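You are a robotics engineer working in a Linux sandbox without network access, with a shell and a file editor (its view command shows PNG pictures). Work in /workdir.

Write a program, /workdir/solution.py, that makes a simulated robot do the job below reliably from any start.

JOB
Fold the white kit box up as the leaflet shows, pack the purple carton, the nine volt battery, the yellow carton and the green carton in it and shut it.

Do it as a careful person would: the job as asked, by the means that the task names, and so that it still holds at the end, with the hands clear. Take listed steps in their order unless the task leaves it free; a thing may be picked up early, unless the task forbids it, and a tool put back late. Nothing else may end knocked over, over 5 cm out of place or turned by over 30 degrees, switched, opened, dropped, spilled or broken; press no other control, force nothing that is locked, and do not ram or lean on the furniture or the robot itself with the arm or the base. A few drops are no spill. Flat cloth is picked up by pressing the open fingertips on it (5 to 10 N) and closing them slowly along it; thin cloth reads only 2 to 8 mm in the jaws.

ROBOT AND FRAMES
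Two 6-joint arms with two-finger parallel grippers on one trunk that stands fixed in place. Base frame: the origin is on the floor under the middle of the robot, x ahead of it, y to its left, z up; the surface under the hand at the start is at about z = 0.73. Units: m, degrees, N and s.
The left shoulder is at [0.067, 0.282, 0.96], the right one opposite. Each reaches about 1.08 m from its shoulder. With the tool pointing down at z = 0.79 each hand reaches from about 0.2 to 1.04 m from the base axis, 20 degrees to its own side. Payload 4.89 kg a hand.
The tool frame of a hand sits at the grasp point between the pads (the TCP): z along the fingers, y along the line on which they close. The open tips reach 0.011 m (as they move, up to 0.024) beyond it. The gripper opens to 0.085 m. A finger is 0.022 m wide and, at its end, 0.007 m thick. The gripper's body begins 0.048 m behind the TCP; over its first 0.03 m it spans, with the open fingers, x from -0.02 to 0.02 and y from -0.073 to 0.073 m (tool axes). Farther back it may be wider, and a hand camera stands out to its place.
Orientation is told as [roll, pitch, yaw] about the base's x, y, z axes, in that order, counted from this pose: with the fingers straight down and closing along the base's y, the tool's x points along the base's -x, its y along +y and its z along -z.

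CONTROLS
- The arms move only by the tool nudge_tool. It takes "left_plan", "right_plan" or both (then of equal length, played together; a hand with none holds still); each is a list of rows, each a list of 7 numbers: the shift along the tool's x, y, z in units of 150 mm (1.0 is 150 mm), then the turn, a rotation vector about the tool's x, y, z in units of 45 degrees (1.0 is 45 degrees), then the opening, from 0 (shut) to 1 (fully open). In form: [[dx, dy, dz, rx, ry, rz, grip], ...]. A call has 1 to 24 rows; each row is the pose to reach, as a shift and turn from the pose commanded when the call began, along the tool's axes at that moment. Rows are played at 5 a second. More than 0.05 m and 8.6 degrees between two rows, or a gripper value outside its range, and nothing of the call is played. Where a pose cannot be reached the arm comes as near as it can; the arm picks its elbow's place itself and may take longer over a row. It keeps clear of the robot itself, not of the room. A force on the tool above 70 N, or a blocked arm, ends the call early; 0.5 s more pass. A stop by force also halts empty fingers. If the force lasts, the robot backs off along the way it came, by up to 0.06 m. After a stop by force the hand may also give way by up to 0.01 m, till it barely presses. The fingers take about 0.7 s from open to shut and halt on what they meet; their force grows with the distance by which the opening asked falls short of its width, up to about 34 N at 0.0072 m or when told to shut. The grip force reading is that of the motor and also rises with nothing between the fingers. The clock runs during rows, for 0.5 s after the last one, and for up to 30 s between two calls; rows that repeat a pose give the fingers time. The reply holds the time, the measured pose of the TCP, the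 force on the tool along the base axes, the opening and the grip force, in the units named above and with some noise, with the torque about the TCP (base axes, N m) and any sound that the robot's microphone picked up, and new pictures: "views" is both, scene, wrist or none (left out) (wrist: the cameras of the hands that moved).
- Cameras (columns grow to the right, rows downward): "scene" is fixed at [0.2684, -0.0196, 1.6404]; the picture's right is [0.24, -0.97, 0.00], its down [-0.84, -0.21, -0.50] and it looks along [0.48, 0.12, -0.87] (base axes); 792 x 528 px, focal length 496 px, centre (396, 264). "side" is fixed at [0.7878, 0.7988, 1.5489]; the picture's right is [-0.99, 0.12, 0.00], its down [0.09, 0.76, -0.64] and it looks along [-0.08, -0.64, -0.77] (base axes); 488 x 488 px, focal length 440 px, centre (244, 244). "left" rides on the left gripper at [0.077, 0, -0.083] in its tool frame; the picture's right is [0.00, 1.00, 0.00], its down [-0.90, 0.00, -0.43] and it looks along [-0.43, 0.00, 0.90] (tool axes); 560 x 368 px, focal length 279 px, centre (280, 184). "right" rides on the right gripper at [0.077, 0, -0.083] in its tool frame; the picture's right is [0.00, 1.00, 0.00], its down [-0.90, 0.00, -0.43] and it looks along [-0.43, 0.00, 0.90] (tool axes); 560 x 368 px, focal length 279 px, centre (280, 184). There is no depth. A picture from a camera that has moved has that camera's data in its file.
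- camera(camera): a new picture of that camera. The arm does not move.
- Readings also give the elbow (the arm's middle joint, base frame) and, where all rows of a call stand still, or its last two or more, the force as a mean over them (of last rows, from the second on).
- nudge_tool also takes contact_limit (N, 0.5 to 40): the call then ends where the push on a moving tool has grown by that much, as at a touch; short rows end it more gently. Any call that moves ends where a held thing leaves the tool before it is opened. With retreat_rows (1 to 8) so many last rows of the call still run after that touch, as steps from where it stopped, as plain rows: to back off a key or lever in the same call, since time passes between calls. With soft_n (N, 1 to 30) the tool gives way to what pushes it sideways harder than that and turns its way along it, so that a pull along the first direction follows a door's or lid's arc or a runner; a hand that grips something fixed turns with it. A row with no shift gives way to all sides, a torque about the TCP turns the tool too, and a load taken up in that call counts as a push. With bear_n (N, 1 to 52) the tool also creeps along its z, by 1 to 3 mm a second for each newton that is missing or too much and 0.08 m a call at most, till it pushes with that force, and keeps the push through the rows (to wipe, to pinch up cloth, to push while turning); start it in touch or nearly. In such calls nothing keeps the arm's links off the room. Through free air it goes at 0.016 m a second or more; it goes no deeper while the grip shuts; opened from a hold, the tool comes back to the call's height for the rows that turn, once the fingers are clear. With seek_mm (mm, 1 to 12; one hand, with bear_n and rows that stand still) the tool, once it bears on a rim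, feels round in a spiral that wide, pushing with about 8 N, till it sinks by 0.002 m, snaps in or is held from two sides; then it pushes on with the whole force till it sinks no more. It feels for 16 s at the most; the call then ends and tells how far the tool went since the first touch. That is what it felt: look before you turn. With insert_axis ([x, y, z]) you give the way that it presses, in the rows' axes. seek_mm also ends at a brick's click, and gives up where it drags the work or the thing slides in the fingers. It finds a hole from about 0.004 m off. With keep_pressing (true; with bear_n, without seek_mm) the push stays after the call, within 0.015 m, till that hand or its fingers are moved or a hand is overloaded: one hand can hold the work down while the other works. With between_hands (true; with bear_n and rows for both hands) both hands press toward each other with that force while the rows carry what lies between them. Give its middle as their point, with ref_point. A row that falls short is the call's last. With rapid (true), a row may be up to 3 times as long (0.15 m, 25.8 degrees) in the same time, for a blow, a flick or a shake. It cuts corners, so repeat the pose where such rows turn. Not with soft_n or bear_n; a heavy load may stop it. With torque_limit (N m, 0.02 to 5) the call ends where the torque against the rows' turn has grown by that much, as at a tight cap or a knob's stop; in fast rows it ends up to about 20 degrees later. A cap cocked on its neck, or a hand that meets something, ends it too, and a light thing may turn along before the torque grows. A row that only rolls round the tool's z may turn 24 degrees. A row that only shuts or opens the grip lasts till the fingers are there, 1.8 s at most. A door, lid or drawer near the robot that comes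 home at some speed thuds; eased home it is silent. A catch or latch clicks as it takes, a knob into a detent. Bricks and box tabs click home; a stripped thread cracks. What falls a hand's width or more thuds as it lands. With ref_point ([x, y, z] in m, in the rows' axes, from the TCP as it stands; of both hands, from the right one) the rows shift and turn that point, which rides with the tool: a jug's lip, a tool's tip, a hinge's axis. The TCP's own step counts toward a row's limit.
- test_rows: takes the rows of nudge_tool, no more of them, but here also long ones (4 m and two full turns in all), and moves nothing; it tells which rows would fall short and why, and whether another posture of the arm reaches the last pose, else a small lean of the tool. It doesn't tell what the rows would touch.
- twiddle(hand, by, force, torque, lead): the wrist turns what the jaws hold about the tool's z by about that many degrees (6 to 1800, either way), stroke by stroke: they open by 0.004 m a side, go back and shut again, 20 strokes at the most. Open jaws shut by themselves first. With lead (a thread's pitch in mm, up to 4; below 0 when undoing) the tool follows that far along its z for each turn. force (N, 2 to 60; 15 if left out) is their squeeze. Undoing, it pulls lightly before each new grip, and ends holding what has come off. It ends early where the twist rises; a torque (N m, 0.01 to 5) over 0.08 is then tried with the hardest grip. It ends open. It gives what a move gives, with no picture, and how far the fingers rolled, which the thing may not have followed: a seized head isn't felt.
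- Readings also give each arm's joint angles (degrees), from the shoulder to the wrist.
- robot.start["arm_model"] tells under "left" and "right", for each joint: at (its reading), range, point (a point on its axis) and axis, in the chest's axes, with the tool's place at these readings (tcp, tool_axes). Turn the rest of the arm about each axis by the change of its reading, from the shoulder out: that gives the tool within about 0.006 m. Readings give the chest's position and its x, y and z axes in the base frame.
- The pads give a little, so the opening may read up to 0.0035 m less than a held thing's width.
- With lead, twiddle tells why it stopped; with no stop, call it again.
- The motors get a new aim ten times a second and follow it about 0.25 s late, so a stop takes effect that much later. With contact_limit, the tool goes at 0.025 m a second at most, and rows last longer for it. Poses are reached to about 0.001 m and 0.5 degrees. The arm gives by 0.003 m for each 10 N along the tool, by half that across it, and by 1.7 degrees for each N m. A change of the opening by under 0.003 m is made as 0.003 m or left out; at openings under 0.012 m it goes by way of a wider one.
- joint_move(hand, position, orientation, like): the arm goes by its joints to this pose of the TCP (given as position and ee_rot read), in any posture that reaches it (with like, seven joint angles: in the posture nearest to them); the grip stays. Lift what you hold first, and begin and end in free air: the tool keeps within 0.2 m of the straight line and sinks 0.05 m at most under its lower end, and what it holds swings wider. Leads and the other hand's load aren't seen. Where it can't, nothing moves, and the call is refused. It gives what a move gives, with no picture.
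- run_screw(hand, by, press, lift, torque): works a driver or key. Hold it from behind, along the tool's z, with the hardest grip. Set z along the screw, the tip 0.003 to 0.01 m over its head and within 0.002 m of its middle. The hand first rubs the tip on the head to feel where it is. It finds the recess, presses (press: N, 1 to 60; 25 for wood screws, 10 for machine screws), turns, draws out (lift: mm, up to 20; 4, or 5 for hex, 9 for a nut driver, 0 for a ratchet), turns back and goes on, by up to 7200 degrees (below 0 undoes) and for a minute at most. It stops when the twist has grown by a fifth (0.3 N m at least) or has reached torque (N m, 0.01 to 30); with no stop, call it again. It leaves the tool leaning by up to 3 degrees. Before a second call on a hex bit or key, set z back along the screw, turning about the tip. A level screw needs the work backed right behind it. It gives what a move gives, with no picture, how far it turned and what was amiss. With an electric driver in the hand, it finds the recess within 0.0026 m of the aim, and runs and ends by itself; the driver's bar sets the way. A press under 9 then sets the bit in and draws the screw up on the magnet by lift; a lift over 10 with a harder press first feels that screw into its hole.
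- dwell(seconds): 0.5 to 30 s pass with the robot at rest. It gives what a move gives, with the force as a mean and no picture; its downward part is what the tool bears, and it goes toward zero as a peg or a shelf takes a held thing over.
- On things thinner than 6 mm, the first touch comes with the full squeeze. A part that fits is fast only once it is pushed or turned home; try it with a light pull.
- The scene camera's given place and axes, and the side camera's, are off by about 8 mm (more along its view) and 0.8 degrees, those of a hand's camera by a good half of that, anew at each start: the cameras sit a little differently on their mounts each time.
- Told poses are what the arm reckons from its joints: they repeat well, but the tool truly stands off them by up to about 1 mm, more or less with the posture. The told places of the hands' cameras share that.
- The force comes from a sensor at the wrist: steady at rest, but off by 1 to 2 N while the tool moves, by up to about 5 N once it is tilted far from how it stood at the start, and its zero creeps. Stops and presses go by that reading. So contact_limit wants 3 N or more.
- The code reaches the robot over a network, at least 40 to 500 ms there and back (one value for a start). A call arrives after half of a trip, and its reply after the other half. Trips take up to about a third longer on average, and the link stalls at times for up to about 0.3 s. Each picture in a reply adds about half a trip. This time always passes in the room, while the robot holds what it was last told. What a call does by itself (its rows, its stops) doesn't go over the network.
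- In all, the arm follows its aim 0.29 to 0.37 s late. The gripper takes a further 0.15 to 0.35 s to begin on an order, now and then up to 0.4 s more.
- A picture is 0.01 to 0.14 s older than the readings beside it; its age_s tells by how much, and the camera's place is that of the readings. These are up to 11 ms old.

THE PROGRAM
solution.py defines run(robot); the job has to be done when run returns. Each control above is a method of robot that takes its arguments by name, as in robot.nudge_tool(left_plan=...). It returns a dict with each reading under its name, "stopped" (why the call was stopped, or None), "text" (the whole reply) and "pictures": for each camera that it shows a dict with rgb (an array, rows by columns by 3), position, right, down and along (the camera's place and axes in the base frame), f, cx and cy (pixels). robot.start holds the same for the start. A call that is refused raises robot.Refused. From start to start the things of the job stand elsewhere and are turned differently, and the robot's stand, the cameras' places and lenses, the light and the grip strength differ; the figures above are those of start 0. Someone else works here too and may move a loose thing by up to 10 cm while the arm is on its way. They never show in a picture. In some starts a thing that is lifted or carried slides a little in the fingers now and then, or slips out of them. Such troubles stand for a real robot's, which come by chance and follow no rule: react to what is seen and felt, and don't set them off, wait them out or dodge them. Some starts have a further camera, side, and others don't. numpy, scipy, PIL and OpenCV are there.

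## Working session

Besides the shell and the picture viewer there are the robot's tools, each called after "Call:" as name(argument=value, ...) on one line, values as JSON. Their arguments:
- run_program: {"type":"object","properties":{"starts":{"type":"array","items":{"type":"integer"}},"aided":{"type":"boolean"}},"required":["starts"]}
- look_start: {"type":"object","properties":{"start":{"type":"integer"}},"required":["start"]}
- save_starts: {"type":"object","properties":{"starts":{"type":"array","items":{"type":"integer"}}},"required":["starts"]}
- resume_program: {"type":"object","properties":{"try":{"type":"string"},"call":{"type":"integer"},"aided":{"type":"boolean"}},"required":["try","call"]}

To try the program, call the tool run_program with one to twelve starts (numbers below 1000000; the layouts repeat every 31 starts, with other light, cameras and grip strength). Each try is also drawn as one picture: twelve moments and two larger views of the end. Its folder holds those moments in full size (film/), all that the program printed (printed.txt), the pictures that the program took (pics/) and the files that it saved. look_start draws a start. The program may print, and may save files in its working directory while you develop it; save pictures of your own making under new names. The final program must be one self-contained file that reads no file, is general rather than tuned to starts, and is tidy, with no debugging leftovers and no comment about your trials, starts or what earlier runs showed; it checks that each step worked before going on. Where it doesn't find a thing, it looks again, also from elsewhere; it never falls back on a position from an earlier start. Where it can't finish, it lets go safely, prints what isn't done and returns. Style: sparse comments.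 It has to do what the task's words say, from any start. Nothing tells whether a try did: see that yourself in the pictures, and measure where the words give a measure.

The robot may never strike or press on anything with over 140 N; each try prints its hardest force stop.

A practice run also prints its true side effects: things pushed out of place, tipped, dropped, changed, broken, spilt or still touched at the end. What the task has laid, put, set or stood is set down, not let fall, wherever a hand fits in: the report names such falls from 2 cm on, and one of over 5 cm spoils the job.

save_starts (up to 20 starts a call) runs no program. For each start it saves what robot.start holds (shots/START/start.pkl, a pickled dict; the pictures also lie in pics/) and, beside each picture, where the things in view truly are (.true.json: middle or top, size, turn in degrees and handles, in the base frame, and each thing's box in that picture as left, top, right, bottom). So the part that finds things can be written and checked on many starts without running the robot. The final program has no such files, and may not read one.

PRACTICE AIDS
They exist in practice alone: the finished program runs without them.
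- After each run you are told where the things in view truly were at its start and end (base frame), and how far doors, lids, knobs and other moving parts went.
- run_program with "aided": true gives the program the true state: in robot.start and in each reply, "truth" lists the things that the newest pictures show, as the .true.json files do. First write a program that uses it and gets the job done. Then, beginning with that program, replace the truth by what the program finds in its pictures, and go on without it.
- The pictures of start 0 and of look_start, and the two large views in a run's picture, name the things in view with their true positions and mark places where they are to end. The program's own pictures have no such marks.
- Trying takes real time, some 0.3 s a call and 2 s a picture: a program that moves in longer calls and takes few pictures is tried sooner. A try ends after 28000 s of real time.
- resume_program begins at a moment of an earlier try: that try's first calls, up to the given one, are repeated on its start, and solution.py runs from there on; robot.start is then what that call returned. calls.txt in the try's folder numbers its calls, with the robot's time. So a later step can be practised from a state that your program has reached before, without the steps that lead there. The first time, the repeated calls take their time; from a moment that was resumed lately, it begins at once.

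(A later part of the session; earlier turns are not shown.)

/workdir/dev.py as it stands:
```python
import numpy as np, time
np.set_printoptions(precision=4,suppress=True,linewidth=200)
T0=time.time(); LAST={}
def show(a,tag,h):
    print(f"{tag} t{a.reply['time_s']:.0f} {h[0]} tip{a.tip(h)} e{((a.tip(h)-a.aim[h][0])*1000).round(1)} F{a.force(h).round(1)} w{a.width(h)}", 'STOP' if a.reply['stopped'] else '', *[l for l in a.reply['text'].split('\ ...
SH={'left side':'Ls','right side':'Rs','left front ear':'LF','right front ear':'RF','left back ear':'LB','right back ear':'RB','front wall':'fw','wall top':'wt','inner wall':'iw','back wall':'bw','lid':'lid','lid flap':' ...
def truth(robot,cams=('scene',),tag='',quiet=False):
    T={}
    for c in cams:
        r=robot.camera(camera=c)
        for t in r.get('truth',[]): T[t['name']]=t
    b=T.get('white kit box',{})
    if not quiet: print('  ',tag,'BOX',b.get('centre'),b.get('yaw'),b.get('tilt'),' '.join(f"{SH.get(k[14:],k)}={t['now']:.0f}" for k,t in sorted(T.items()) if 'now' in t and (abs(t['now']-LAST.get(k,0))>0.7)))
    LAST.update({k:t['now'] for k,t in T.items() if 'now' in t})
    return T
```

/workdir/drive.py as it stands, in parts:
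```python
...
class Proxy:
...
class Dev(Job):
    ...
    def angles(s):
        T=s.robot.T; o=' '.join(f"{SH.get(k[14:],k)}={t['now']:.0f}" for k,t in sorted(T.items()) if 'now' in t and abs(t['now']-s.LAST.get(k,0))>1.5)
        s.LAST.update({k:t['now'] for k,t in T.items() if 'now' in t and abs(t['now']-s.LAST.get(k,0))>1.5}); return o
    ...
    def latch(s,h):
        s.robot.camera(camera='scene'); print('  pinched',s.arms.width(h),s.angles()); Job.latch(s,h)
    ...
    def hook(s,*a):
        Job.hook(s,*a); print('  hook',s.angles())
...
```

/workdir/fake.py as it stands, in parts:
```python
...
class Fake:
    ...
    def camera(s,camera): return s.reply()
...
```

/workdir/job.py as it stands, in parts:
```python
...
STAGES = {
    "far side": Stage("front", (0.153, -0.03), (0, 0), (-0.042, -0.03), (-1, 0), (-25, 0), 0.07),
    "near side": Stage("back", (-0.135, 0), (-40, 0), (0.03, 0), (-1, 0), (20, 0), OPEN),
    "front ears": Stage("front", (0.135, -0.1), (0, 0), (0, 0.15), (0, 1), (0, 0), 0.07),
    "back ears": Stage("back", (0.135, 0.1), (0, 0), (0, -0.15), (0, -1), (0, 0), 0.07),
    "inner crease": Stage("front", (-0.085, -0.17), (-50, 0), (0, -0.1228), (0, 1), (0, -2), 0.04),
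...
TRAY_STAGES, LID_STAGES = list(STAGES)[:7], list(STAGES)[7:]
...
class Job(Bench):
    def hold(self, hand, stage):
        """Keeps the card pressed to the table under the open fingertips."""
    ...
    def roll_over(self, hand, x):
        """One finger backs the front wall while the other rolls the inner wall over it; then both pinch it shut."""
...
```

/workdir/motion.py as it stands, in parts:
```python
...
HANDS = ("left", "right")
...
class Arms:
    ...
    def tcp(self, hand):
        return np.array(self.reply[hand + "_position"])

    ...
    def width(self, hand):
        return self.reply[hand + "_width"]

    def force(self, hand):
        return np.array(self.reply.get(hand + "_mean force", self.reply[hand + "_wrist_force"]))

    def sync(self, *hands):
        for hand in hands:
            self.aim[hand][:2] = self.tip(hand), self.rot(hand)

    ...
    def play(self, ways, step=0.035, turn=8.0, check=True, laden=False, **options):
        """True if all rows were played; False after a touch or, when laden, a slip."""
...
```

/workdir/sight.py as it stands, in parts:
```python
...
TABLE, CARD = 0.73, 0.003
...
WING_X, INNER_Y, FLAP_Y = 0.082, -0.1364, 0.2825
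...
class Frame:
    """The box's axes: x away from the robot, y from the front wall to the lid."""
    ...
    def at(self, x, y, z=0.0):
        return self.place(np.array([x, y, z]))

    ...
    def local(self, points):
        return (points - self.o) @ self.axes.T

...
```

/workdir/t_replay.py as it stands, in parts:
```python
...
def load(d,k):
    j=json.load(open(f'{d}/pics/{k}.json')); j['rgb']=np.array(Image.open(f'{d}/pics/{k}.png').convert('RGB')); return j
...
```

View /tmp/m1216.png

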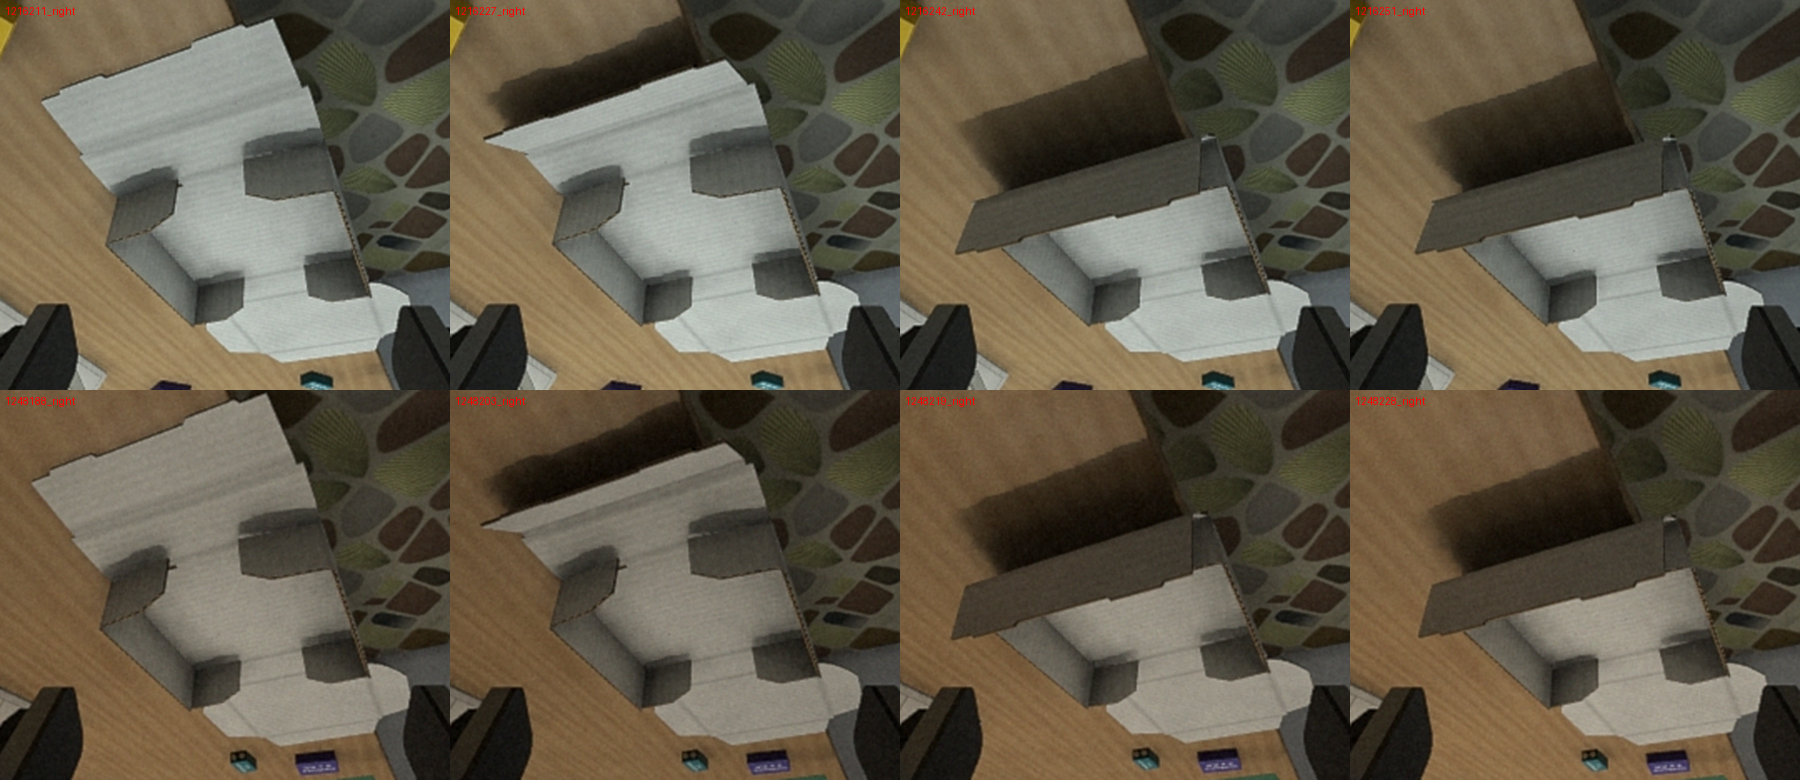

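```bash
cd /workdir && cat > t_roll.py <<'E'
import sys,pickle
sys.path.insert(0,'/workdir')
from drive import *
def run(robot):
    p=Proxy(robot,214); j=Dev(p); p.job=j
    j.lenses=pickle.load(open('/tmp/L1216.pkl','rb')); j.folded=TRAY_STAGES[:6]
    j.box=Frame((0.6485,-0.0614,89.94)); j.home=j.lid_home=Frame((0.649,-0.061,90))
    a=j.arms; play=a.play
    a.aim['left'][2]=0.06; a.sync('left')
    def logged(*x,**k):
        r=play(*x,**k); t=p.trace[-1]; p.camera(camera='side'); p.camera(camera='scene'); b=p.T['white kit box']
        print(t,j.angles(),'box',j.box.local(np.array(b['centre']))[:2]*1000,b['yaw'],*p.heard); p.heard.clear(); return r
    a.play=logged
    try:
        j.roll_over('right',-0.035); j.latch('right')
    except Trouble as e: print('trouble',e)
E
cat > solution.py <<'E'
import sys; sys.path.insert(0,'/workdir')
from t_roll import run
E
```

```text
(no output)
```

Call:
resume_program(try="062_start1216", call=214, aided=true)

```text
start 1216: the program ran to its end; ended at 612 s after 62 calls; force stops 0; side effects: kit box front is still touched; kit box inner is still touched; picture: runs/063_start1216/film.png
truly, at the start (base frame, m): white kit box middle [0.802, -0.063, 0.731], turned 8.0 degrees; purple carton middle [0.93, 0.307, 0.738], turned 40.0 degrees; white kit box inside top [0.802, -0.061, 0.733], turned 8.0 degrees; nine volt battery middle [0.668, 0.257, 0.739], turned 115.0 degrees; yellow carton middle [0.671, -0.292, 0.74], turned 119.0 degrees; green carton middle [0.87, -0.329, 0.739], turned 150.0 degrees; white kit box left front ear middle [0.708, -0.185, 0.731], turned to -0.0 degrees (shut 90.0, open 0.0); white kit box left side middle [0.693, -0.078, 0.731], turned to 0.0 degrees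 (shut 90.0, open 0.0); white kit box inner wall middle [0.825, -0.221, 0.731], turned to 0.0 degrees (shut 90.0, open 0.0); white kit box wall top middle [0.821, -0.195, 0.731], turned to -0.0 degrees (shut 90.0, open 0.0); white kit box front wall middle [0.817, -0.168, 0.731], turned to -0.0 degrees (shut 90.0, open 0.0); white kit box left lid wing middle [0.673, 0.13, 0.731], turned to 0.0 degrees (shut 90.0, open 0.0); white kit box left back ear middle [0.678, 0.026, 0.731], turned to 0.0 degrees (shut 90.0, open 0.0); white kit box lid flap middle [0.76, 0.236, 0.731], turned to 0.0 degrees (shut 90.0, open 0.0); white kit box lid middle [0.773, 0.141, 0.731], turned to 0.0 degrees (shut 90.0, open 0.0); white kit box back wall middle [0.788, 0.042, 0.731], turned to -0.0 degrees (shut 90.0, open 0.0)
truly, at the end (base frame, m): white kit box middle [0.681, -0.13, 0.739], turned 0.0 degrees; purple carton middle [0.93, 0.307, 0.738], turned 40.0 degrees; white kit box inside top [0.682, -0.128, 0.74], turned 0.0 degrees; nine volt battery middle [0.69, 0.339, 0.739], turned 120.0 degrees; yellow carton middle [0.727, -0.32, 0.74], turned 120.0 degrees; green carton middle [0.87, -0.329, 0.739], turned 150.0 degrees; white kit box left front ear middle [0.626, -0.208, 0.769], turned to 89.5 degrees (shut 90.0, open 0.0); white kit box wall top middle [0.685, -0.207, 0.79], turned to 76.1 degrees (shut 90.0, open 0.0); white kit box inner wall middle [0.684, -0.2, 0.767], turned to 93.4 degrees (shut 90.0, open 0.0); white kit box front wall middle [0.684, -0.211, 0.765], turned to 88.9 degrees (shut 90.0, open 0.0); white kit box left side middle [0.597, -0.13, 0.768], turned to 89.8 degrees (shut 90.0, open 0.0); white kit box right front ear middle [0.741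, -0.207, 0.762], turned to 89.5 degrees (shut 90.0, open 0.0); white kit box lid middle [0.68, 0.077, 0.738], turned to 0.9 degrees (shut 90.0, open 0.0); white kit box left lid wing middle [0.579, 0.079, 0.744], turned to -0.0 degrees (shut 90.0, open 0.0); white kit box left back ear middle [0.622, -0.055, 0.765], turned to 96.9 degrees (shut 90.0, open 0.0); white kit box back wall middle [0.68, -0.024, 0.737], turned to 1.6 degrees (shut 90.0, open 0.0)
truly, parts that move: white kit box left front ear turns from 90 (shut) to 0 (open) degrees: -0 at the start, -70.1 to 153.3 on the way, 89.5 at the end; white kit box left side turns from 90 (shut) to 0 (open) degrees: 0 at the start, 0 to 158.1 on the way, 89.8 at the end; white kit box inner wall turns from 90 (shut) to 0 (open) degrees: 0 at the start, 0 to 93.4 on the way, 93.4 at the end; white kit box wall top turns from 90 (shut) to 0 (open) degrees: -0 at the start, -0 to 93.3 on the way, 76.1 at the end; white kit box front wall turns from 90 (shut) to 0 (open) degrees: -0 at the start, -1.2 to 90.6 on the way, 88.9 at the end; white kit box left lid wing turns from 90 (shut) to 0 (open) degrees: 0 at the start, 0 to 0 on the way, -0 at the end; white kit box left back ear turns from 90 (shut) to 0 (open) degrees: 0 at the start, -70.1 to 163.8 on the way, 96.9 at the end; white kit box lid flap turns from 90 (shut) to 0 (open) degrees: 0 at the start, 0 to 0 on the way, 0 at the end
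 F[-4.9  7.1 34.3] w65 r[-42.  -73.3  51.3] F[ 0.2 -5.1  5.8] w31 iw=56 Ls=88 RF=92 wt=80 box [ 1.5 -2.6] 0.0
    225 nudge t553.7 l[ 3.3 28.8 22.9] F[-4.9  6.9 34.5] w65 r[-42.9 -76.9  48.8] F[ 0.9 -2.5  2.8] w19 iw=66 LF=90 RF=90 wt=93 box [ 1.5 -2.6] 0.0
    228 nudge t556.3 l[ 3.4 28.7 22.9] F[-4.8  6.6 34.6] w65 r[-43.1 -77.3  48.9] F[-0.4  3.1  1.2] w19 fw=89 box [ 1.5 -2.6] 0.0
  pinched 0.0187 
    233 nudge t561.3 l[  2.5  28.4 123.4] F[-1.4 -0.2 -0.3] w60 r[-43.  -78.1  49.5] F[-0.2 -0.3  0.8] w18 iw=75 wt=88 box [ 1.5 -2.6] 0.0
    233 nudge t561.3 l[  2.5  28.4 123.4] F[-1.4 -0.2 -0.3] w60 r[-43.  -78.1  49.5] F[-0.2 -0.3  0.8] w18  box [ 1.5 -2.6] 0.0
    238 nudge t566.7 l[ 55.1 -69.2  83.2] F[-0.4 -0.2  0.9] w0 r[-43.  -78.2  49.5] F[-0.3  0.3  0.9] w17 iw=78 wt=86 box [ 1.5 -2.6] 0.0
    241 nudge t570.9 l[ 56.3 -71.8  73.6] F[-12.4  12.5  37. ] w0 r[-42.6 -78.9  49. ] F[ 3.7 -2.7 -1.7] w17  box [ 2.5 -3.6] 0.0
  bear 40 [ 56.3 -80.2  51.4] [-10.3  10.9  28. ] 
    245 nudge t574.6 l[ 56.5 -72.1  73.6] F[-8.5 12.5 37.1] w0 r[-42.5 -78.9  49. ] F[-3.3 -6.6 33.6] w17  box [ 2.5 -3.6] 0.0
    248 nudge t578.8 l[ 56.6 -72.4  73.7] F[-13.1  16.9  49.7] w0 r[-42.2 -78.8  48.9] F[-1.8 -6.2 33. ] w17  box [ 3.5 -3.6] -1.0
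  bear 52 [ 56.8 -80.9  51.6] [-12.8  16.7  48.7] 
    252 nudge t582.1 l[ 56.8 -72.6  73.7] F[-11.7  16.   49.4] w0 r[-42.2 -78.7  48.6] F[-2.7 -6.5 44.2] w17  box [ 3.5 -3.6] -1.0
    255 nudge t586.8 l[ 57.8 -76.8  73.4] F[-9.1  4.4 49.4] w0 r[-41.1 -79.7  48.4] F[-0.2  0.7 -1.3] w30 bw=-2 iw=75 wt=88 box [ 5.5 -4.6] -1.0
    258 nudge t591.0 l[ 57.9 -73.9  73.3] F[-2.   3.6 25.3] w0 r[-40.7 -79.7  47.9] F[-0.2  0.8 -1.3] w30 bw=-0 iw=70 wt=91 box [ 5.5 -4.6] -1.0
  bear 25 [ 58.1 -82.4  51.2] [-2.3  3.7 27.4] 
    262 nudge t596.3 l[ -2.5 108.1 110.3] F[-1.1  0.2 -0.7] w0 r[-40.5 -79.5  47.8] F[-0.3  0.7 -0.2] w30 fw=87 iw=63 wt=82 box [  4.5 -10.6] -1.0
    265 nudge t601.0 l[ -2.6 108.  110.4] F[-1.5  0.4  0.1] w0 r[   1.1 -144.2  142.7] F[ 0.1  0.  -0.4] w31 bw=2 fw=84 iw=60 lid=2 wt=73 box [ 25.6 -80.6] 3.0
    268 nudge t605.2 l[ -2.7 107.9 110.4] F[-1.6  0.4 -0.2] w0 r[  -0.7 -145.    66.3] F[ 0.4 -0.4  0.9] w14 fw=89 iw=90 wt=78 box [ 33.6 -68.6] 0.0
    271 nudge t609.0 l[ -2.7 108.  110.4] F[-1.7  0.6 -0.3] w0 r[ -0.5 -95.8  65.5] F[ 0.3 -0.2  0.7] w14 iw=91 box [ 33.5 -19.6] 0.0
    274 nudge t611.3 l[ -2.7 108.  110.5] F[-1.7  0.3 -0.1] w0 r[  -1.  -144.5   65.8] F[0.6 0.7 1. ] w13 iw=93 wt=76 box [ 32.6 -68.6] 1.0
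```

```bash
cd /workdir && cut -c1-200 runs/063_start1216/printed.txt | head -8; grep -h -A0 "pinched" runs/05[4589]*/log.txt | cut -c1-80; ls runs/063_start1216/pics | grep png | tr '\n' ' '
```

```text
    215 nudge t536.6 l[ 3.3 29.1 23. ] F[-6.1  7.7 34.5] w65 r[ -35.  -188.1   53.7] F[ 3.3 -1.3  0.8] w40 fw=46 iw=11 LB=97 LF=82 Ls=85 RB=96 RF=86 Rs=90 wt=25 box [ 0.5 -2.6] 0.0
    219 nudge t544.6 l[ 3.7 29.  22.9] F[-5.4  7.  34.3] w65 r[-35.  -88.3  68.5] F[ 1.7 -4.8  0.4] w46 fw=90 iw=13 LF=92 RF=90 wt=36 box [ 1.5 -2.6] 0.0
    222 nudge t550.6 l[ 3.3 28.9 22.9] F[-4.9  7.1 34.3] w65 r[-42.  -73.3  51.3] F[ 0.2 -5.1  5.8] w31 iw=56 Ls=88 RF=92 wt=80 box [ 1.5 -2.6] 0.0
    225 nudge t553.7 l[ 3.3 28.8 22.9] F[-4.9  6.9 34.5] w65 r[-42.9 -76.9  48.8] F[ 0.9 -2.5  2.8] w19 iw=66 LF=90 RF=90 wt=93 box [ 1.5 -2.6] 0.0
    228 nudge t556.3 l[ 3.4 28.7 22.9] F[-4.8  6.6 34.6] w65 r[-43.1 -77.3  48.9] F[-0.4  3.1  1.2] w19 fw=89 box [ 1.5 -2.6] 0.0
  pinched 0.0187 
    233 nudge t561.3 l[  2.5  28.4 123.4] F[-1.4 -0.2 -0.3] w60 r[-43.  -78.1  49.5] F[-0.2 -0.3  0.8] w18 iw=75 wt=88 box [ 1.5 -2.6] 0.0
    233 nudge t561.3 l[  2.5  28.4 123.4] F[-1.4 -0.2 -0.3] w60 r[-43.  -78.1  49.5] F[-0.2 -0.3  0.8] w18  box [ 1.5 -2.6] 0.0
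  pinched 0.0095 fw=91 iw=122 LF=90 Ls=88 RF=90 wt=57
--
  pinched 0.0104 fw=91 iw=122 LF=90 RF=90 wt=55
--
  pinched 0.0125 fw=90 iw=124 LF=90 Ls=87 RF=90 wt=48
--
  pinched 0.0115 fw=91 iw=124 LF=90 RF=90 wt=49
--
  pinched 0.0115 fw=91 iw=124 LF=90 Ls=87 RF=90 Rs=87 wt=51
--
  pinched 0.0123 fw=90 iw=124 LF=90 Ls=87 RF=90 wt=48
--
  pinched 0.01 fw=91 iw=123 LF=90 Ls=87 RF=90 Rs=87 wt=54
--
  pinched 0.0121 fw=91 iw=124 LF=90 Ls=87 RF=90 wt=50
--
  pinched 0.0092 fw=91 iw=122 LF=90 Ls=88 RF=90 wt=57
--
  pinched 0.0158 fw=90 iw=124 LF=90 Ls=87 RF=90 Rs=87 wt=39
--
  pinched 0.0109 fw=91 iw=124 LF=90 Ls=87 RF=90 wt=51
--
  pinched 0.0101 fw=91 iw=123 LF=90 Ls=88 RF=90 wt=55
--
  pinched 0.0124 fw=90 iw=124 LF=90 Ls=87 RF=90 Rs=87 wt=48
--
  pinched 0.0092 fw=91 iw=121 LF=90 RF=90 wt=59
--
  pinched 0.0106 fw=91 iw=123 LF=90 Ls=87 RF=90 wt=52
--
  pinched 0.0091 fw=91 iw=122 LF=90 Ls=88 RF=90 Rs=88 wt=57
--
  pinched 0.0101 fw=91 iw=123 LF=90 Ls=88 RF=90 wt=56
--
  pinched 0.0096 fw=91 iw=123 LF=90 Ls=88 RF=90 Rs=88 wt=56
--
  pinched 0.0108 fw=91 iw=123 LF=90 Ls=87 RF=90 wt=53
--
  pinched 0.0119 fw=91 iw=124 LF=90 Ls=87 RF=90 wt=50
--
  pinched 0.0148 fw=90 iw=124 LF=90 Ls=87 RF=90 Rs=87 wt=43
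--
  pinched 0.0104 fw=91 iw=123 LF=90 Ls=87 RF=90 Rs=87 wt=54
--
  pinched 0.0148 fw=90 iw=125 LF=90 Ls=87 RF=90 wt=44
--
  pinched 0.0105 fw=91 iw=123 LF=90 Ls=88 RF=90 wt=54
--
  pinched 0.01 fw=91 iw=123 LF=90 Ls=88 RF=90 wt=54
--
  pinched 0.0092 fw=91 iw=122 LF=90 Ls=88 RF=90 wt=57
--
  pinched 0.0093 fw=91 iw=122 LF=90 Ls=88 RF=90 wt=57
--
  pinched 0.0092 fw=91 iw=122 LF=90 Ls=88 RF=90 Rs=88 wt=56
--
  pinched 0.0091 fw=91 iw=122 LF=90 Ls=88 RF=90 Rs=88 wt=57
--
  pinched 0.0099 fw=91 iw=123 LF=90 Ls=88 RF=90 wt=54
256_right.png 258_side.png 259_scene.png 262_side.png 263_scene.png 265_side.png 266_scene.png 268_side.png 269_scene.png 271_side.png 272_scene.png 273_scene.png 276_side.png 277_scene.png 278_side.png 279_scene.png 281_side.png 282_scene.png 284_side.png 285_scene.png 286_scene.png 288_side.png 289_scene.png 291_side.png 292_scene.png 293_scene.png 295_side.png 296_scene.png 298_side.png 299_scene.png 301_side.png 302_scene.png 303_scene.png 305_side.png 306_scene.png 308_side.png 309_scene.png 311_side.png 312_scene.png 314_side.png 315_scene.png 317_side.png 318_scene.png 
```

```bash
cd /workdir && for d in runs/05[4589]*; do [ -f $d/log.txt ] && echo "$d $(grep -h -B2 'fold the inner crease' $d/log.txt | grep -o 'hook.*\|\[6\].*' | sed 's/.*call [0-9]* t[0-9]*//' | tr '\n' '|') $(grep -h -B2 'fold the front wall' $d/log.txt | grep -o 'hook.*\|\[7\].*'| sed 's/.*call [0-9]* t[0-9]*//' | tr '\n' '|') $(grep -h pinched $d/log.txt | cut -c10-17)"; done | cut -c1-200; sed -n '/fold the back ears/,/fold the inner wall/p' runs/059_start456/log.txt | cut -c1-200
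```

```text
runs/054_start0   
runs/054_start11 hook iw=40| F38 | hook fw=48 LF=83 Ls=85| F36 |  0.0095 
runs/054_start20 hook iw=40| F37 | hook fw=47 LF=82 Ls=84 RF=83| F37 |  0.0104 
runs/054_start21 hook iw=42| F38 | hook fw=48 LF=82 Ls=84 RF=82 Rs=84| F37 |  0.0125 
runs/054_start26 hook iw=40| F39 | hook fw=47 RF=83 Rs=86| F37 |  0.0115 
runs/054_start38 hook iw=42| F36 | hook fw=46 Ls=85 RF=82 Rs=85| F36 |  0.0115 
runs/054_start43 hook iw=41| F39 | hook fw=48 LF=81 Ls=83| F36 |  0.0123 
runs/054_start50 hook iw=40| F37 | hook fw=46 LF=81 Ls=84 RF=82 Rs=84| F35 |  0.01 fw
runs/055_start0   
runs/055_start129 hook iw=41| F38 | hook fw=48 LF=82 Ls=84 RF=82 Rs=85| F37 |  0.0121 
runs/055_start161 hook iw=41| F37 | hook fw=48 LF=83 Ls=85 RF=83 Rs=85| F37 |  0.0092 
runs/055_start194 hook iw=39| F36 | hook fw=46 Ls=84 RF=81 Rs=84| F36 |  0.0158 
runs/055_start226 hook iw=39| F37 | hook fw=48 LF=82 Ls=85 RF=82 Rs=84| F38 |  0.0109 
runs/055_start258 hook iw=41| F37 | hook fw=47 LF=83 Ls=85| F37 |  0.0101 
runs/055_start292 hook iw=40| F37 | hook fw=46 LF=81 Ls=84 RF=81 Rs=84| F35 |  0.0124 
 0.0092 
runs/055_start32 hook iw=40| F37 | hook fw=47 LF=82 Ls=85 Rs=85| F36 |  0.0106 
runs/055_start64 hook iw=41| F38 | hook fw=47 LF=82 Ls=85 RF=82 Rs=84| F37 |  0.0091 
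runs/055_start97 hook iw=42| F37 | hook fw=47 Ls=85 RF=82 Rs=84| F36 |  0.0101 
runs/058_start0 hook iw=38| F37 | hook fw=44 Ls=85 RF=81 Rs=84| F37 |  0.0096 
runs/059_start325 hook iw=40| F37 | hook fw=46 Ls=85 RF=82 Rs=84| F36 |  0.0108 
runs/059_start357 hook iw=41| F37 | hook fw=47 Ls=85 RF=82 Rs=85| F37 |  0.0119 
runs/059_start389 hook iw=41| F38 | hook fw=47 LF=82 Ls=85 RF=82 Rs=85| F38 |  0.0148 
runs/059_start421 hook iw=41| F37 | hook fw=46 LF=82 Ls=84 RF=81 Rs=84| F38 |  0.0104 
runs/059_start456 hook iw=41| F37 | hook fw=46 LF=82 Ls=85 RF=82 Rs=85| F37 |  0.0148 
runs/059_start488 hook iw=40| F36 | hook fw=46 Ls=85 RF=82 Rs=84| F37 |  0.0105 
runs/059_start520 hook iw=40| F38 | hook fw=48 LF=81 Ls=83| F36 |  0.01 fw
runs/059_start552 hook iw=42| F37 | hook fw=47 LF=83 Ls=86 RF=82 Rs=85| F37 |  0.0092 
runs/059_start585 hook iw=41| F38 | hook fw=46 LF=81 Ls=84| F37 |  0.0093 
runs/059_start617 hook iw=41| F38 | hook fw=46 LF=82 Ls=85 RF=82 Rs=85| F36 |  0.0092 
runs/059_start64 hook iw=40| F38 | hook fw=45 Ls=85 RF=81 Rs=84| F37 |  0.0091 
runs/059_start649 hook iw=41| F37 | hook fw=46 LF=82 Ls=84 RF=81 Rs=84| F36 |  0.0099 
[5] fold the back ears ok call 141 t340 F38 LB=97 RB=97
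  #144 loc2 ag0.91 err[0.2 0.2] 0.2 off[ 4.  -2.5] -0.8 
  tow
  #152 loc2 ag0.90 err[-0.   0.2] 0.3 off[-0.8  0.5] 0.3 Rs=90
  #156 loc1 ag0.77 err[-0.5  0.9] 0.3 off[-0.4 -0.2] 0.3 
  hook iw=41
[6] fold the inner crease ok call 163 t395 F37 
  #166 loc2 ag0.97 err[ 1. -1.] -0.5 off[0.1 0.7] 0.5 
  #170 loc1 ag0.14 err[46.5  1.7] -11.1 off[-44.    6.2] -10.1 
  hook fw=46 LF=82 Ls=85 RF=82 Rs=85
[7] fold the front wall ok call 177 t434 F37 
  #180 loc2 ag0.97 err[ 1.5 -0.8] -0.2 off[ 4.6 -1.5] 1.8 
  tow
  #188 loc2 ag0.97 err[ 0.8 -0.8] 0.1 off[-1.7  0.5] 0.1 RF=86 Rs=89
  #192 loc1 ag0.30 err[24.   0.9] -5.4 off[-24.8   1.1] -5.4 
  pinched 0.0148 fw=90 iw=125 LF=90 Ls=87 RF=90 wt=44
  bear 40 [ 56.2 -81.   54. ] [-8.4  7.5 29.5] iw=112 wt=68
  bear 25 [ 57.8 -82.   50.7] [-1.3  3.7 26.1] bw=-2 iw=85 Ls=90 wt=95 205: click, click
[8] fold the inner wall ok call 215 t528 F41 wt=93
```

```bash
cd /workdir && for d in runs/05[4589]*; do [ -f $d/log.txt ] && echo "$(sed -n '/^\[5\]/,/^\[6\]/p' $d/log.txt | grep loc2 | tail -1 | grep -o 'ag.*off' ) | $(sed -n '/^\[7\]/,/^\[8\]/p' $d/log.txt | grep loc2 | tail -1 | grep -o 'ag.*off' )"; done; cat > t_pin.py <<'E'
import sys,pickle
sys.path.insert(0,'/workdir')
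from drive import *
def run(robot,pin=-0.1228,true=True,full=False):
    p=Proxy(robot,174); j=Dev(p); p.job=j
    j.lenses=pickle.load(open('/tmp/L1216.pkl','rb')); j.folded=TRAY_STAGES[:4]
    p.camera(camera='side'); p.camera(camera='scene'); j.angles(); b=p.T['white kit box']
    est=Frame((0.6517,-0.0617,89.29)); print('truth',b['centre'],b['yaw'],est.local(np.array(b['centre']))*1000)
    j.box=Frame((*b['centre'][:2],90+b['yaw'])) if true else est; j.home=j.lid_home=Frame((0.649,-0.061,90))
    a=j.arms; play=a.play
    def logged(*x,**k):
        r=play(*x,**k); t=p.trace[-1]; p.camera(camera='side'); b=p.T['white kit box']
        print(t,j.angles(),'box',j.box.local(np.array(b['centre']))[:2]*1000,b['yaw'],*p.heard); p.heard.clear(); return r
    a.play=logged
    try:
        j.hold('left',STAGES['inner crease']._replace(spot=(0,pin)))
        j.hook('right',j.box.at(-0.082, INNER_Y, CARD / 2), -j.box.y, 75)
    except Trouble as e: print('trouble',e)
E
cat > solution.py <<'E'
import sys; sys.path.insert(0,'/workdir')
import t_pin
def run(robot): t_pin.run(robot,true=False)
E
```

```text
 | 
ag0.87 err[-0.3 -0.4] 0.4 off | ag0.97 err[-0.2 -1.2] 0.0 off
ag0.91 err[0.1 0.9] 0.2 off | ag0.97 err[ 0.1 -0. ] -0.0 off
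ag0.89 err[0.1 0.4] -0.2 off | ag0.97 err[ 0.8 -0.9] 0.0 off
ag0.89 err[ 0.5 -0.5] -0.0 off | ag0.97 err[ 0.7 -1.6] -0.0 off
ag0.90 err[0.4 0.7] 0.4 off | ag0.97 err[ 0.4 -0.2] 0.4 off
ag0.79 err[-0.2 -0.7] 0.2 off | ag0.97 err[ 0. -2.] 0.2 off
ag0.91 err[-0.2 -0.9] -0.1 off | ag0.97 err[ 0.2 -1.2] -0.0 off
 | 
ag0.91 err[ 0.3 -0.6] -0.3 off | ag0.97 err[ 0.4 -0.3] 0.0 off
ag0.79 err[-0.9 -0.7] -0.6 off | ag0.97 err[-0.2 -0.9] -0.1 off
ag0.78 err[ 0.8 -0.3] 0.1 off | ag0.96 err[-0.2 -1.3] -0.4 off
ag0.86 err[ 0.3 -1.9] 0.4 off | ag0.97 err[ 0.  -1.5] 0.0 off
ag0.79 err[ 0.4 -0.7] -0.2 off | ag0.97 err[ 0. -1.] 0.1 off
ag0.90 err[ 0.6 -0.2] -0.1 off | ag0.97 err[1.  0.5] 0.2 off
ag0.91 err[-0.3  0.2] -0.3 off | ag0.97 err[ 0.3 -1. ] -0.2 off
ag0.87 err[ 0.9 -0.2] -0.4 off | ag0.97 err[ 0.6 -0.9] 0.2 off
ag0.90 err[1.4 0.2] 0.1 off | ag0.97 err[ 1.5 -1. ] -0.3 off
ag0.90 err[ 1.5 -0.1] -0.2 off | ag0.96 err[1.3 0. ] 0.2 off
ag0.90 err[1.5 0.3] 0.0 off | ag0.97 err[ 1.1 -0.8] 0.0 off
ag0.88 err[ 0.3 -0.2] 0.1 off | ag0.97 err[ 0.7 -0.6] 0.0 off
ag0.79 err[ 0.1 -1.5] 0.2 off | ag0.96 err[ 0.3 -1.5] -0.1 off
ag0.91 err[0.1 0.4] -0.5 off | ag0.97 err[ 0.8 -0.5] -0.5 off
ag0.90 err[-0.   0.2] 0.3 off | ag0.97 err[ 0.8 -0.8] 0.1 off
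ag0.89 err[ 1.3 -0. ] 0.0 off | ag0.97 err[ 0.7 -0.4] -0.0 off
ag0.89 err[ 0.3 -2. ] -0.4 off | ag0.97 err[ 0.7 -2.4] -0.5 off
ag0.92 err[ 0.4 -0.2] -0.2 off | ag0.97 err[ 1.1 -0.8] -0.1 off
ag0.92 err[0.4 1.4] 0.3 off | ag0.97 err[0.4 1.2] -0.6 off
ag0.91 err[ 0.1 -0.4] 0.2 off | ag0.97 err[ 0.2 -1.3] -0.4 off
ag0.91 err[ 1.3 -0.4] -0.1 off | ag0.96 err[ 0.7 -0.6] -0.3 off
ag0.89 err[0.3 0.2] 0.2 off | ag0.97 err[ 0.9 -1.1] -0.0 off
```

Call:
resume_program(try="062_start1216", call=174, aided=true)

```text
start 1216: the program ran to its end; ended at 456 s after 15 calls; force stops 0; side effects: kit box front is still touched; kit box roll is still touched; picture: runs/064_start1216/film.png
truly, at the start (base frame, m): white kit box middle [0.802, -0.063, 0.731], turned 8.0 degrees; purple carton middle [0.93, 0.307, 0.738], turned 40.0 degrees; white kit box inside top [0.802, -0.061, 0.733], turned 8.0 degrees; nine volt battery middle [0.668, 0.257, 0.739], turned 115.0 degrees; yellow carton middle [0.671, -0.292, 0.74], turned 119.0 degrees; green carton middle [0.87, -0.329, 0.739], turned 150.0 degrees; white kit box left front ear middle [0.708, -0.185, 0.731], turned to -0.0 degrees (shut 90.0, open 0.0); white kit box left side middle [0.693, -0.078, 0.731], turned to 0.0 degrees (shut 90.0, open 0.0); white kit box inner wall middle [0.825, -0.221, 0.731], turned to 0.0 degrees (shut 90.0, open 0.0); white kit box wall top middle [0.821, -0.195, 0.731], turned to -0.0 degrees (shut 90.0, open 0.0); white kit box front wall middle [0.817, -0.168, 0.731], turned to -0.0 degrees (shut 90.0, open 0.0); white kit box left lid wing middle [0.673, 0.13, 0.731], turned to 0.0 degrees (shut 90.0, open 0.0); white kit box left back ear middle [0.678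, 0.026, 0.731], turned to 0.0 degrees (shut 90.0, open 0.0); white kit box lid flap middle [0.76, 0.236, 0.731], turned to 0.0 degrees (shut 90.0, open 0.0); white kit box lid middle [0.773, 0.141, 0.731], turned to 0.0 degrees (shut 90.0, open 0.0); white kit box back wall middle [0.788, 0.042, 0.731], turned to -0.0 degrees (shut 90.0, open 0.0)
truly, at the end (base frame, m): white kit box middle [0.654, -0.064, 0.732], turned 0.0 degrees; purple carton middle [0.93, 0.307, 0.738], turned 40.0 degrees; white kit box inside top [0.654, -0.062, 0.733], turned 0.0 degrees; nine volt battery middle [0.69, 0.339, 0.739], turned 120.0 degrees; yellow carton middle [0.727, -0.32, 0.74], turned 120.0 degrees; green carton middle [0.87, -0.329, 0.739], turned 150.0 degrees; white kit box wall top middle [0.653, -0.197, 0.731], turned to 0.5 degrees (shut 90.0, open 0.0); white kit box front wall middle [0.653, -0.17, 0.731], turned to -0.1 degrees (shut 90.0, open 0.0); white kit box inner wall middle [0.653, -0.218, 0.747], turned to 40.2 degrees (shut 90.0, open 0.0); white kit box left front ear middle [0.595, -0.146, 0.757], turned to 81.1 degrees (shut 90.0, open 0.0); white kit box right front ear middle [0.712, -0.146, 0.757], turned to 83.0 degrees (shut 90.0, open 0.0); white kit box left side middle [0.566, -0.063, 0.756], turned to 87.5 degrees (shut 90.0, open 0.0); white kit box right side middle [0.741, -0.065, 0.756], turned to 87.8 degrees (shut 90.0, open 0.0); white kit box left back ear middle [0.594, 0.011, 0.757], turned to 97.3 degrees (shut 90.0, open 0.0); white kit box right back ear middle [0.715, 0.011, 0.757], turned to 95.7 degrees (shut 90.0, open 0.0); white kit box back wall middle [0.655, 0.042, 0.732], turned to 0.0 degrees (shut 90.0, open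 0.0)
truly, parts that move: white kit box left front ear turns from 90 (shut) to 0 (open) degrees: -0 at the start, -70.1 to 153.3 on the way, 81.1 at the end; white kit box left side turns from 90 (shut) to 0 (open) degrees: 0 at the start, 0 to 158.1 on the way, 87.5 at the end; white kit box inner wall turns from 90 (shut) to 0 (open) degrees: 0 at the start, 0 to 74.1 on the way, 40.2 at the end; white kit box wall top turns from 90 (shut) to 0 (open) degrees: -0 at the start, -0 to 9.9 on the way, 0.5 at the end; white kit box front wall turns from 90 (shut) to 0 (open) degrees: -0 at the start, -1.2 to -0 on the way, -0.1 at the end; white kit box left lid wing turns from 90 (shut) to 0 (open) degrees: 0 at the start, 0 to 0 on the way, -0 at the end; white kit box left back ear turns from 90 (shut) to 0 (open) degrees: 0 at the start, -70.1 to 163.8 on the way, 97.3 at the end; white kit box lid flap turns from 90 (shut) to 0 (open) degrees: 0 at the start, 0 to 0 on the way, 0 at the end
truth [0.652, -0.063, 0.732] -1.0 [ 0.3 -1.3  2. ]
    177 nudge t430.7 l[  -0.3 -123.7   46.3] F[-0.4 -0.7  0.3] w40 r[ -71.2 -215.5  209.3] F[ 0.4 -0.2 -0.8] w85 LB=97 RB=96 box [ 0.3 -1.3] -1.0
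    179 nudge t434.5 l[  -0.7 -123.4   26.4] F[-0.3 -0.1  1.7] w40 r[ -71.2 -215.5  209.3] F[ 0.4 -0.5 -1. ] w85  box [ 0.3 -1.3] -1.0
    181 nudge t438.3 l[   0.9 -123.3   25. ] F[-5.8  6.6 37.2] w43 r[ -71.8 -215.   209.9] F[ 0.1 -0.5 -1.1] w85  box [ 0.3 -1.3] -1.0
    183 nudge t443.7 l[   0.9 -123.3   25. ] F[-5.5  6.2 37. ] w43 r[-124.3 -171.3   -5.4] F[-0.9  1.3 -1.6] w0  box [ 0.3 -1.3] -1.0
    185 nudge t449.3 l[   1.7 -123.9   25.4] F[-3.5  4.7 36.7] w44 r[ -91.1 -157.5   36.6] F[-2.3 -2.2 -4.3] w0 iw=73 wt=10 box [ 2.3 -2.3] 0.0
    188 nudge t455.3 l[   1.7 -124.1   25.3] F[-3.3  3.8 35.8] w43 r[-146.5 -173.3    9.7] F[-0.5  2.  -2.3] w0 iw=40 wt=1 box [ 2.3 -2.3] 0.0
  hook
```

```bash
cd /workdir && cat > solution.py <<'E'
import sys; sys.path.insert(0,'/workdir')
from drive import *
def run(robot):
    p=Proxy(robot,174); j=Dev(p); p.job=j
    for t in robot.start.get('truth',[]): p.T[t['name']]=t
    p.camera(camera='side'); print(j.angles(),p.T['white kit box']['centre'])
    b=Frame((0.6517,-0.0617,89.29))
    for h in HANDS: print(h,b.local(j.arms.tcp(h))*1000,j.arms.force(h),j.arms.width(h))
E
```

```text
(no output)
```

Call:
resume_program(try="062_start1216", call=180, aided=true)

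```text
start 1216: the program ran to its end; ended at 447 s after 1 calls; force stops 0; side effects: kit box front is still touched; kit box roll is still touched; kit box inner is still touched; picture: runs/065_start1216/film.png
truly, at the start (base frame, m): white kit box middle [0.802, -0.063, 0.731], turned 8.0 degrees; purple carton middle [0.93, 0.307, 0.738], turned 40.0 degrees; white kit box inside top [0.802, -0.061, 0.733], turned 8.0 degrees; nine volt battery middle [0.668, 0.257, 0.739], turned 115.0 degrees; yellow carton middle [0.671, -0.292, 0.74], turned 119.0 degrees; green carton middle [0.87, -0.329, 0.739], turned 150.0 degrees; white kit box left front ear middle [0.708, -0.185, 0.731], turned to -0.0 degrees (shut 90.0, open 0.0); white kit box left side middle [0.693, -0.078, 0.731], turned to 0.0 degrees (shut 90.0, open 0.0); white kit box inner wall middle [0.825, -0.221, 0.731], turned to 0.0 degrees (shut 90.0, open 0.0); white kit box wall top middle [0.821, -0.195, 0.731], turned to -0.0 degrees (shut 90.0, open 0.0); white kit box front wall middle [0.817, -0.168, 0.731], turned to -0.0 degrees (shut 90.0, open 0.0); white kit box left lid wing middle [0.673, 0.13, 0.731], turned to 0.0 degrees (shut 90.0, open 0.0); white kit box left back ear middle [0.678, 0.026, 0.731], turned to 0.0 degrees (shut 90.0, open 0.0); white kit box lid flap middle [0.76, 0.236, 0.731], turned to 0.0 degrees (shut 90.0, open 0.0); white kit box lid middle [0.773, 0.141, 0.731], turned to 0.0 degrees (shut 90.0, open 0.0); white kit box back wall middle [0.788, 0.042, 0.731], turned to -0.0 degrees (shut 90.0, open 0.0)
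truly, at the end (base frame, m): white kit box middle [0.655, -0.065, 0.732], turned 0.0 degrees; purple carton middle [0.93, 0.307, 0.738], turned 40.0 degrees; white kit box inside top [0.655, -0.063, 0.733], turned 0.0 degrees; nine volt battery middle [0.69, 0.339, 0.739], turned 120.0 degrees; yellow carton middle [0.727, -0.32, 0.74], turned 120.0 degrees; green carton middle [0.87, -0.329, 0.739], turned 150.0 degrees; white kit box inner wall middle [0.654, -0.204, 0.76], turned to 24.3 degrees (shut 90.0, open 0.0); white kit box wall top middle [0.654, -0.197, 0.734], turned to 52.8 degrees (shut 90.0, open 0.0); white kit box front wall middle [0.654, -0.171, 0.731], turned to -0.1 degrees (shut 90.0, open 0.0); white kit box left front ear middle [0.595, -0.147, 0.757], turned to 81.1 degrees (shut 90.0, open 0.0); white kit box right front ear middle [0.712, -0.147, 0.757], turned to 83.0 degrees (shut 90.0, open 0.0); white kit box left side middle [0.567, -0.064, 0.756], turned to 87.5 degrees (shut 90.0, open 0.0); white kit box right side middle [0.742, -0.066, 0.756], turned to 87.8 degrees (shut 90.0, open 0.0); white kit box left back ear middle [0.594, 0.01, 0.757], turned to 97.3 degrees (shut 90.0, open 0.0); white kit box right back ear middle [0.716, 0.01, 0.756], turned to 95.7 degrees (shut 90.0, open 0.0); white kit box back wall middle [0.655, 0.041, 0.732], turned to -0.0 degrees (shut 90.0, open 0.0)
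truly, parts that move: white kit box left front ear turns from 90 (shut) to 0 (open) degrees: -0 at the start, -0 to 81.1 on the way, 81.1 at the end; white kit box left side turns from 90 (shut) to 0 (open) degrees: 0 at the start, 0 to 87.5 on the way, 87.5 at the end; white kit box inner wall turns from 90 (shut) to 0 (open) degrees: 0 at the start, 0 to 24.3 on the way, 24.3 at the end; white kit box wall top turns from 90 (shut) to 0 (open) degrees: -0 at the start, -0 to 52.8 on the way, 52.8 at the end; white kit box front wall turns from 90 (shut) to 0 (open) degrees: -0 at the start, -0.8 to -0 on the way, -0.1 at the end; white kit box left lid wing turns from 90 (shut) to 0 (open) degrees: 0 at the start, 0 to 0 on the way, -0 at the end; white kit box left back ear turns from 90 (shut) to 0 (open) degrees: 0 at the start, 0 to 97.3 on the way, 97.3 at the end; white kit box lid flap turns from 90 (shut) to 0 (open) degrees: 0 at the start, 0 to 0 on the way, 0 at the end
iw=24 LB=97 LF=81 Ls=88 RB=96 RF=83 Rs=88 wt=53 [0.655, -0.065, 0.732]
left [   2.3 -122.7   25.3] [-2.4  9.3 34.5] 0.0431
right [ -90.5 -158.2   37.1] [-5.8 -2.7 -4.3] 0.0
```

```bash
cd /workdir && cat > solution.py <<'E'
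import sys; sys.path.insert(0,'/workdir')
import t_pin
def run(robot): t_pin.run(robot,pin=-0.128)
E
```

```text
(no output)
```

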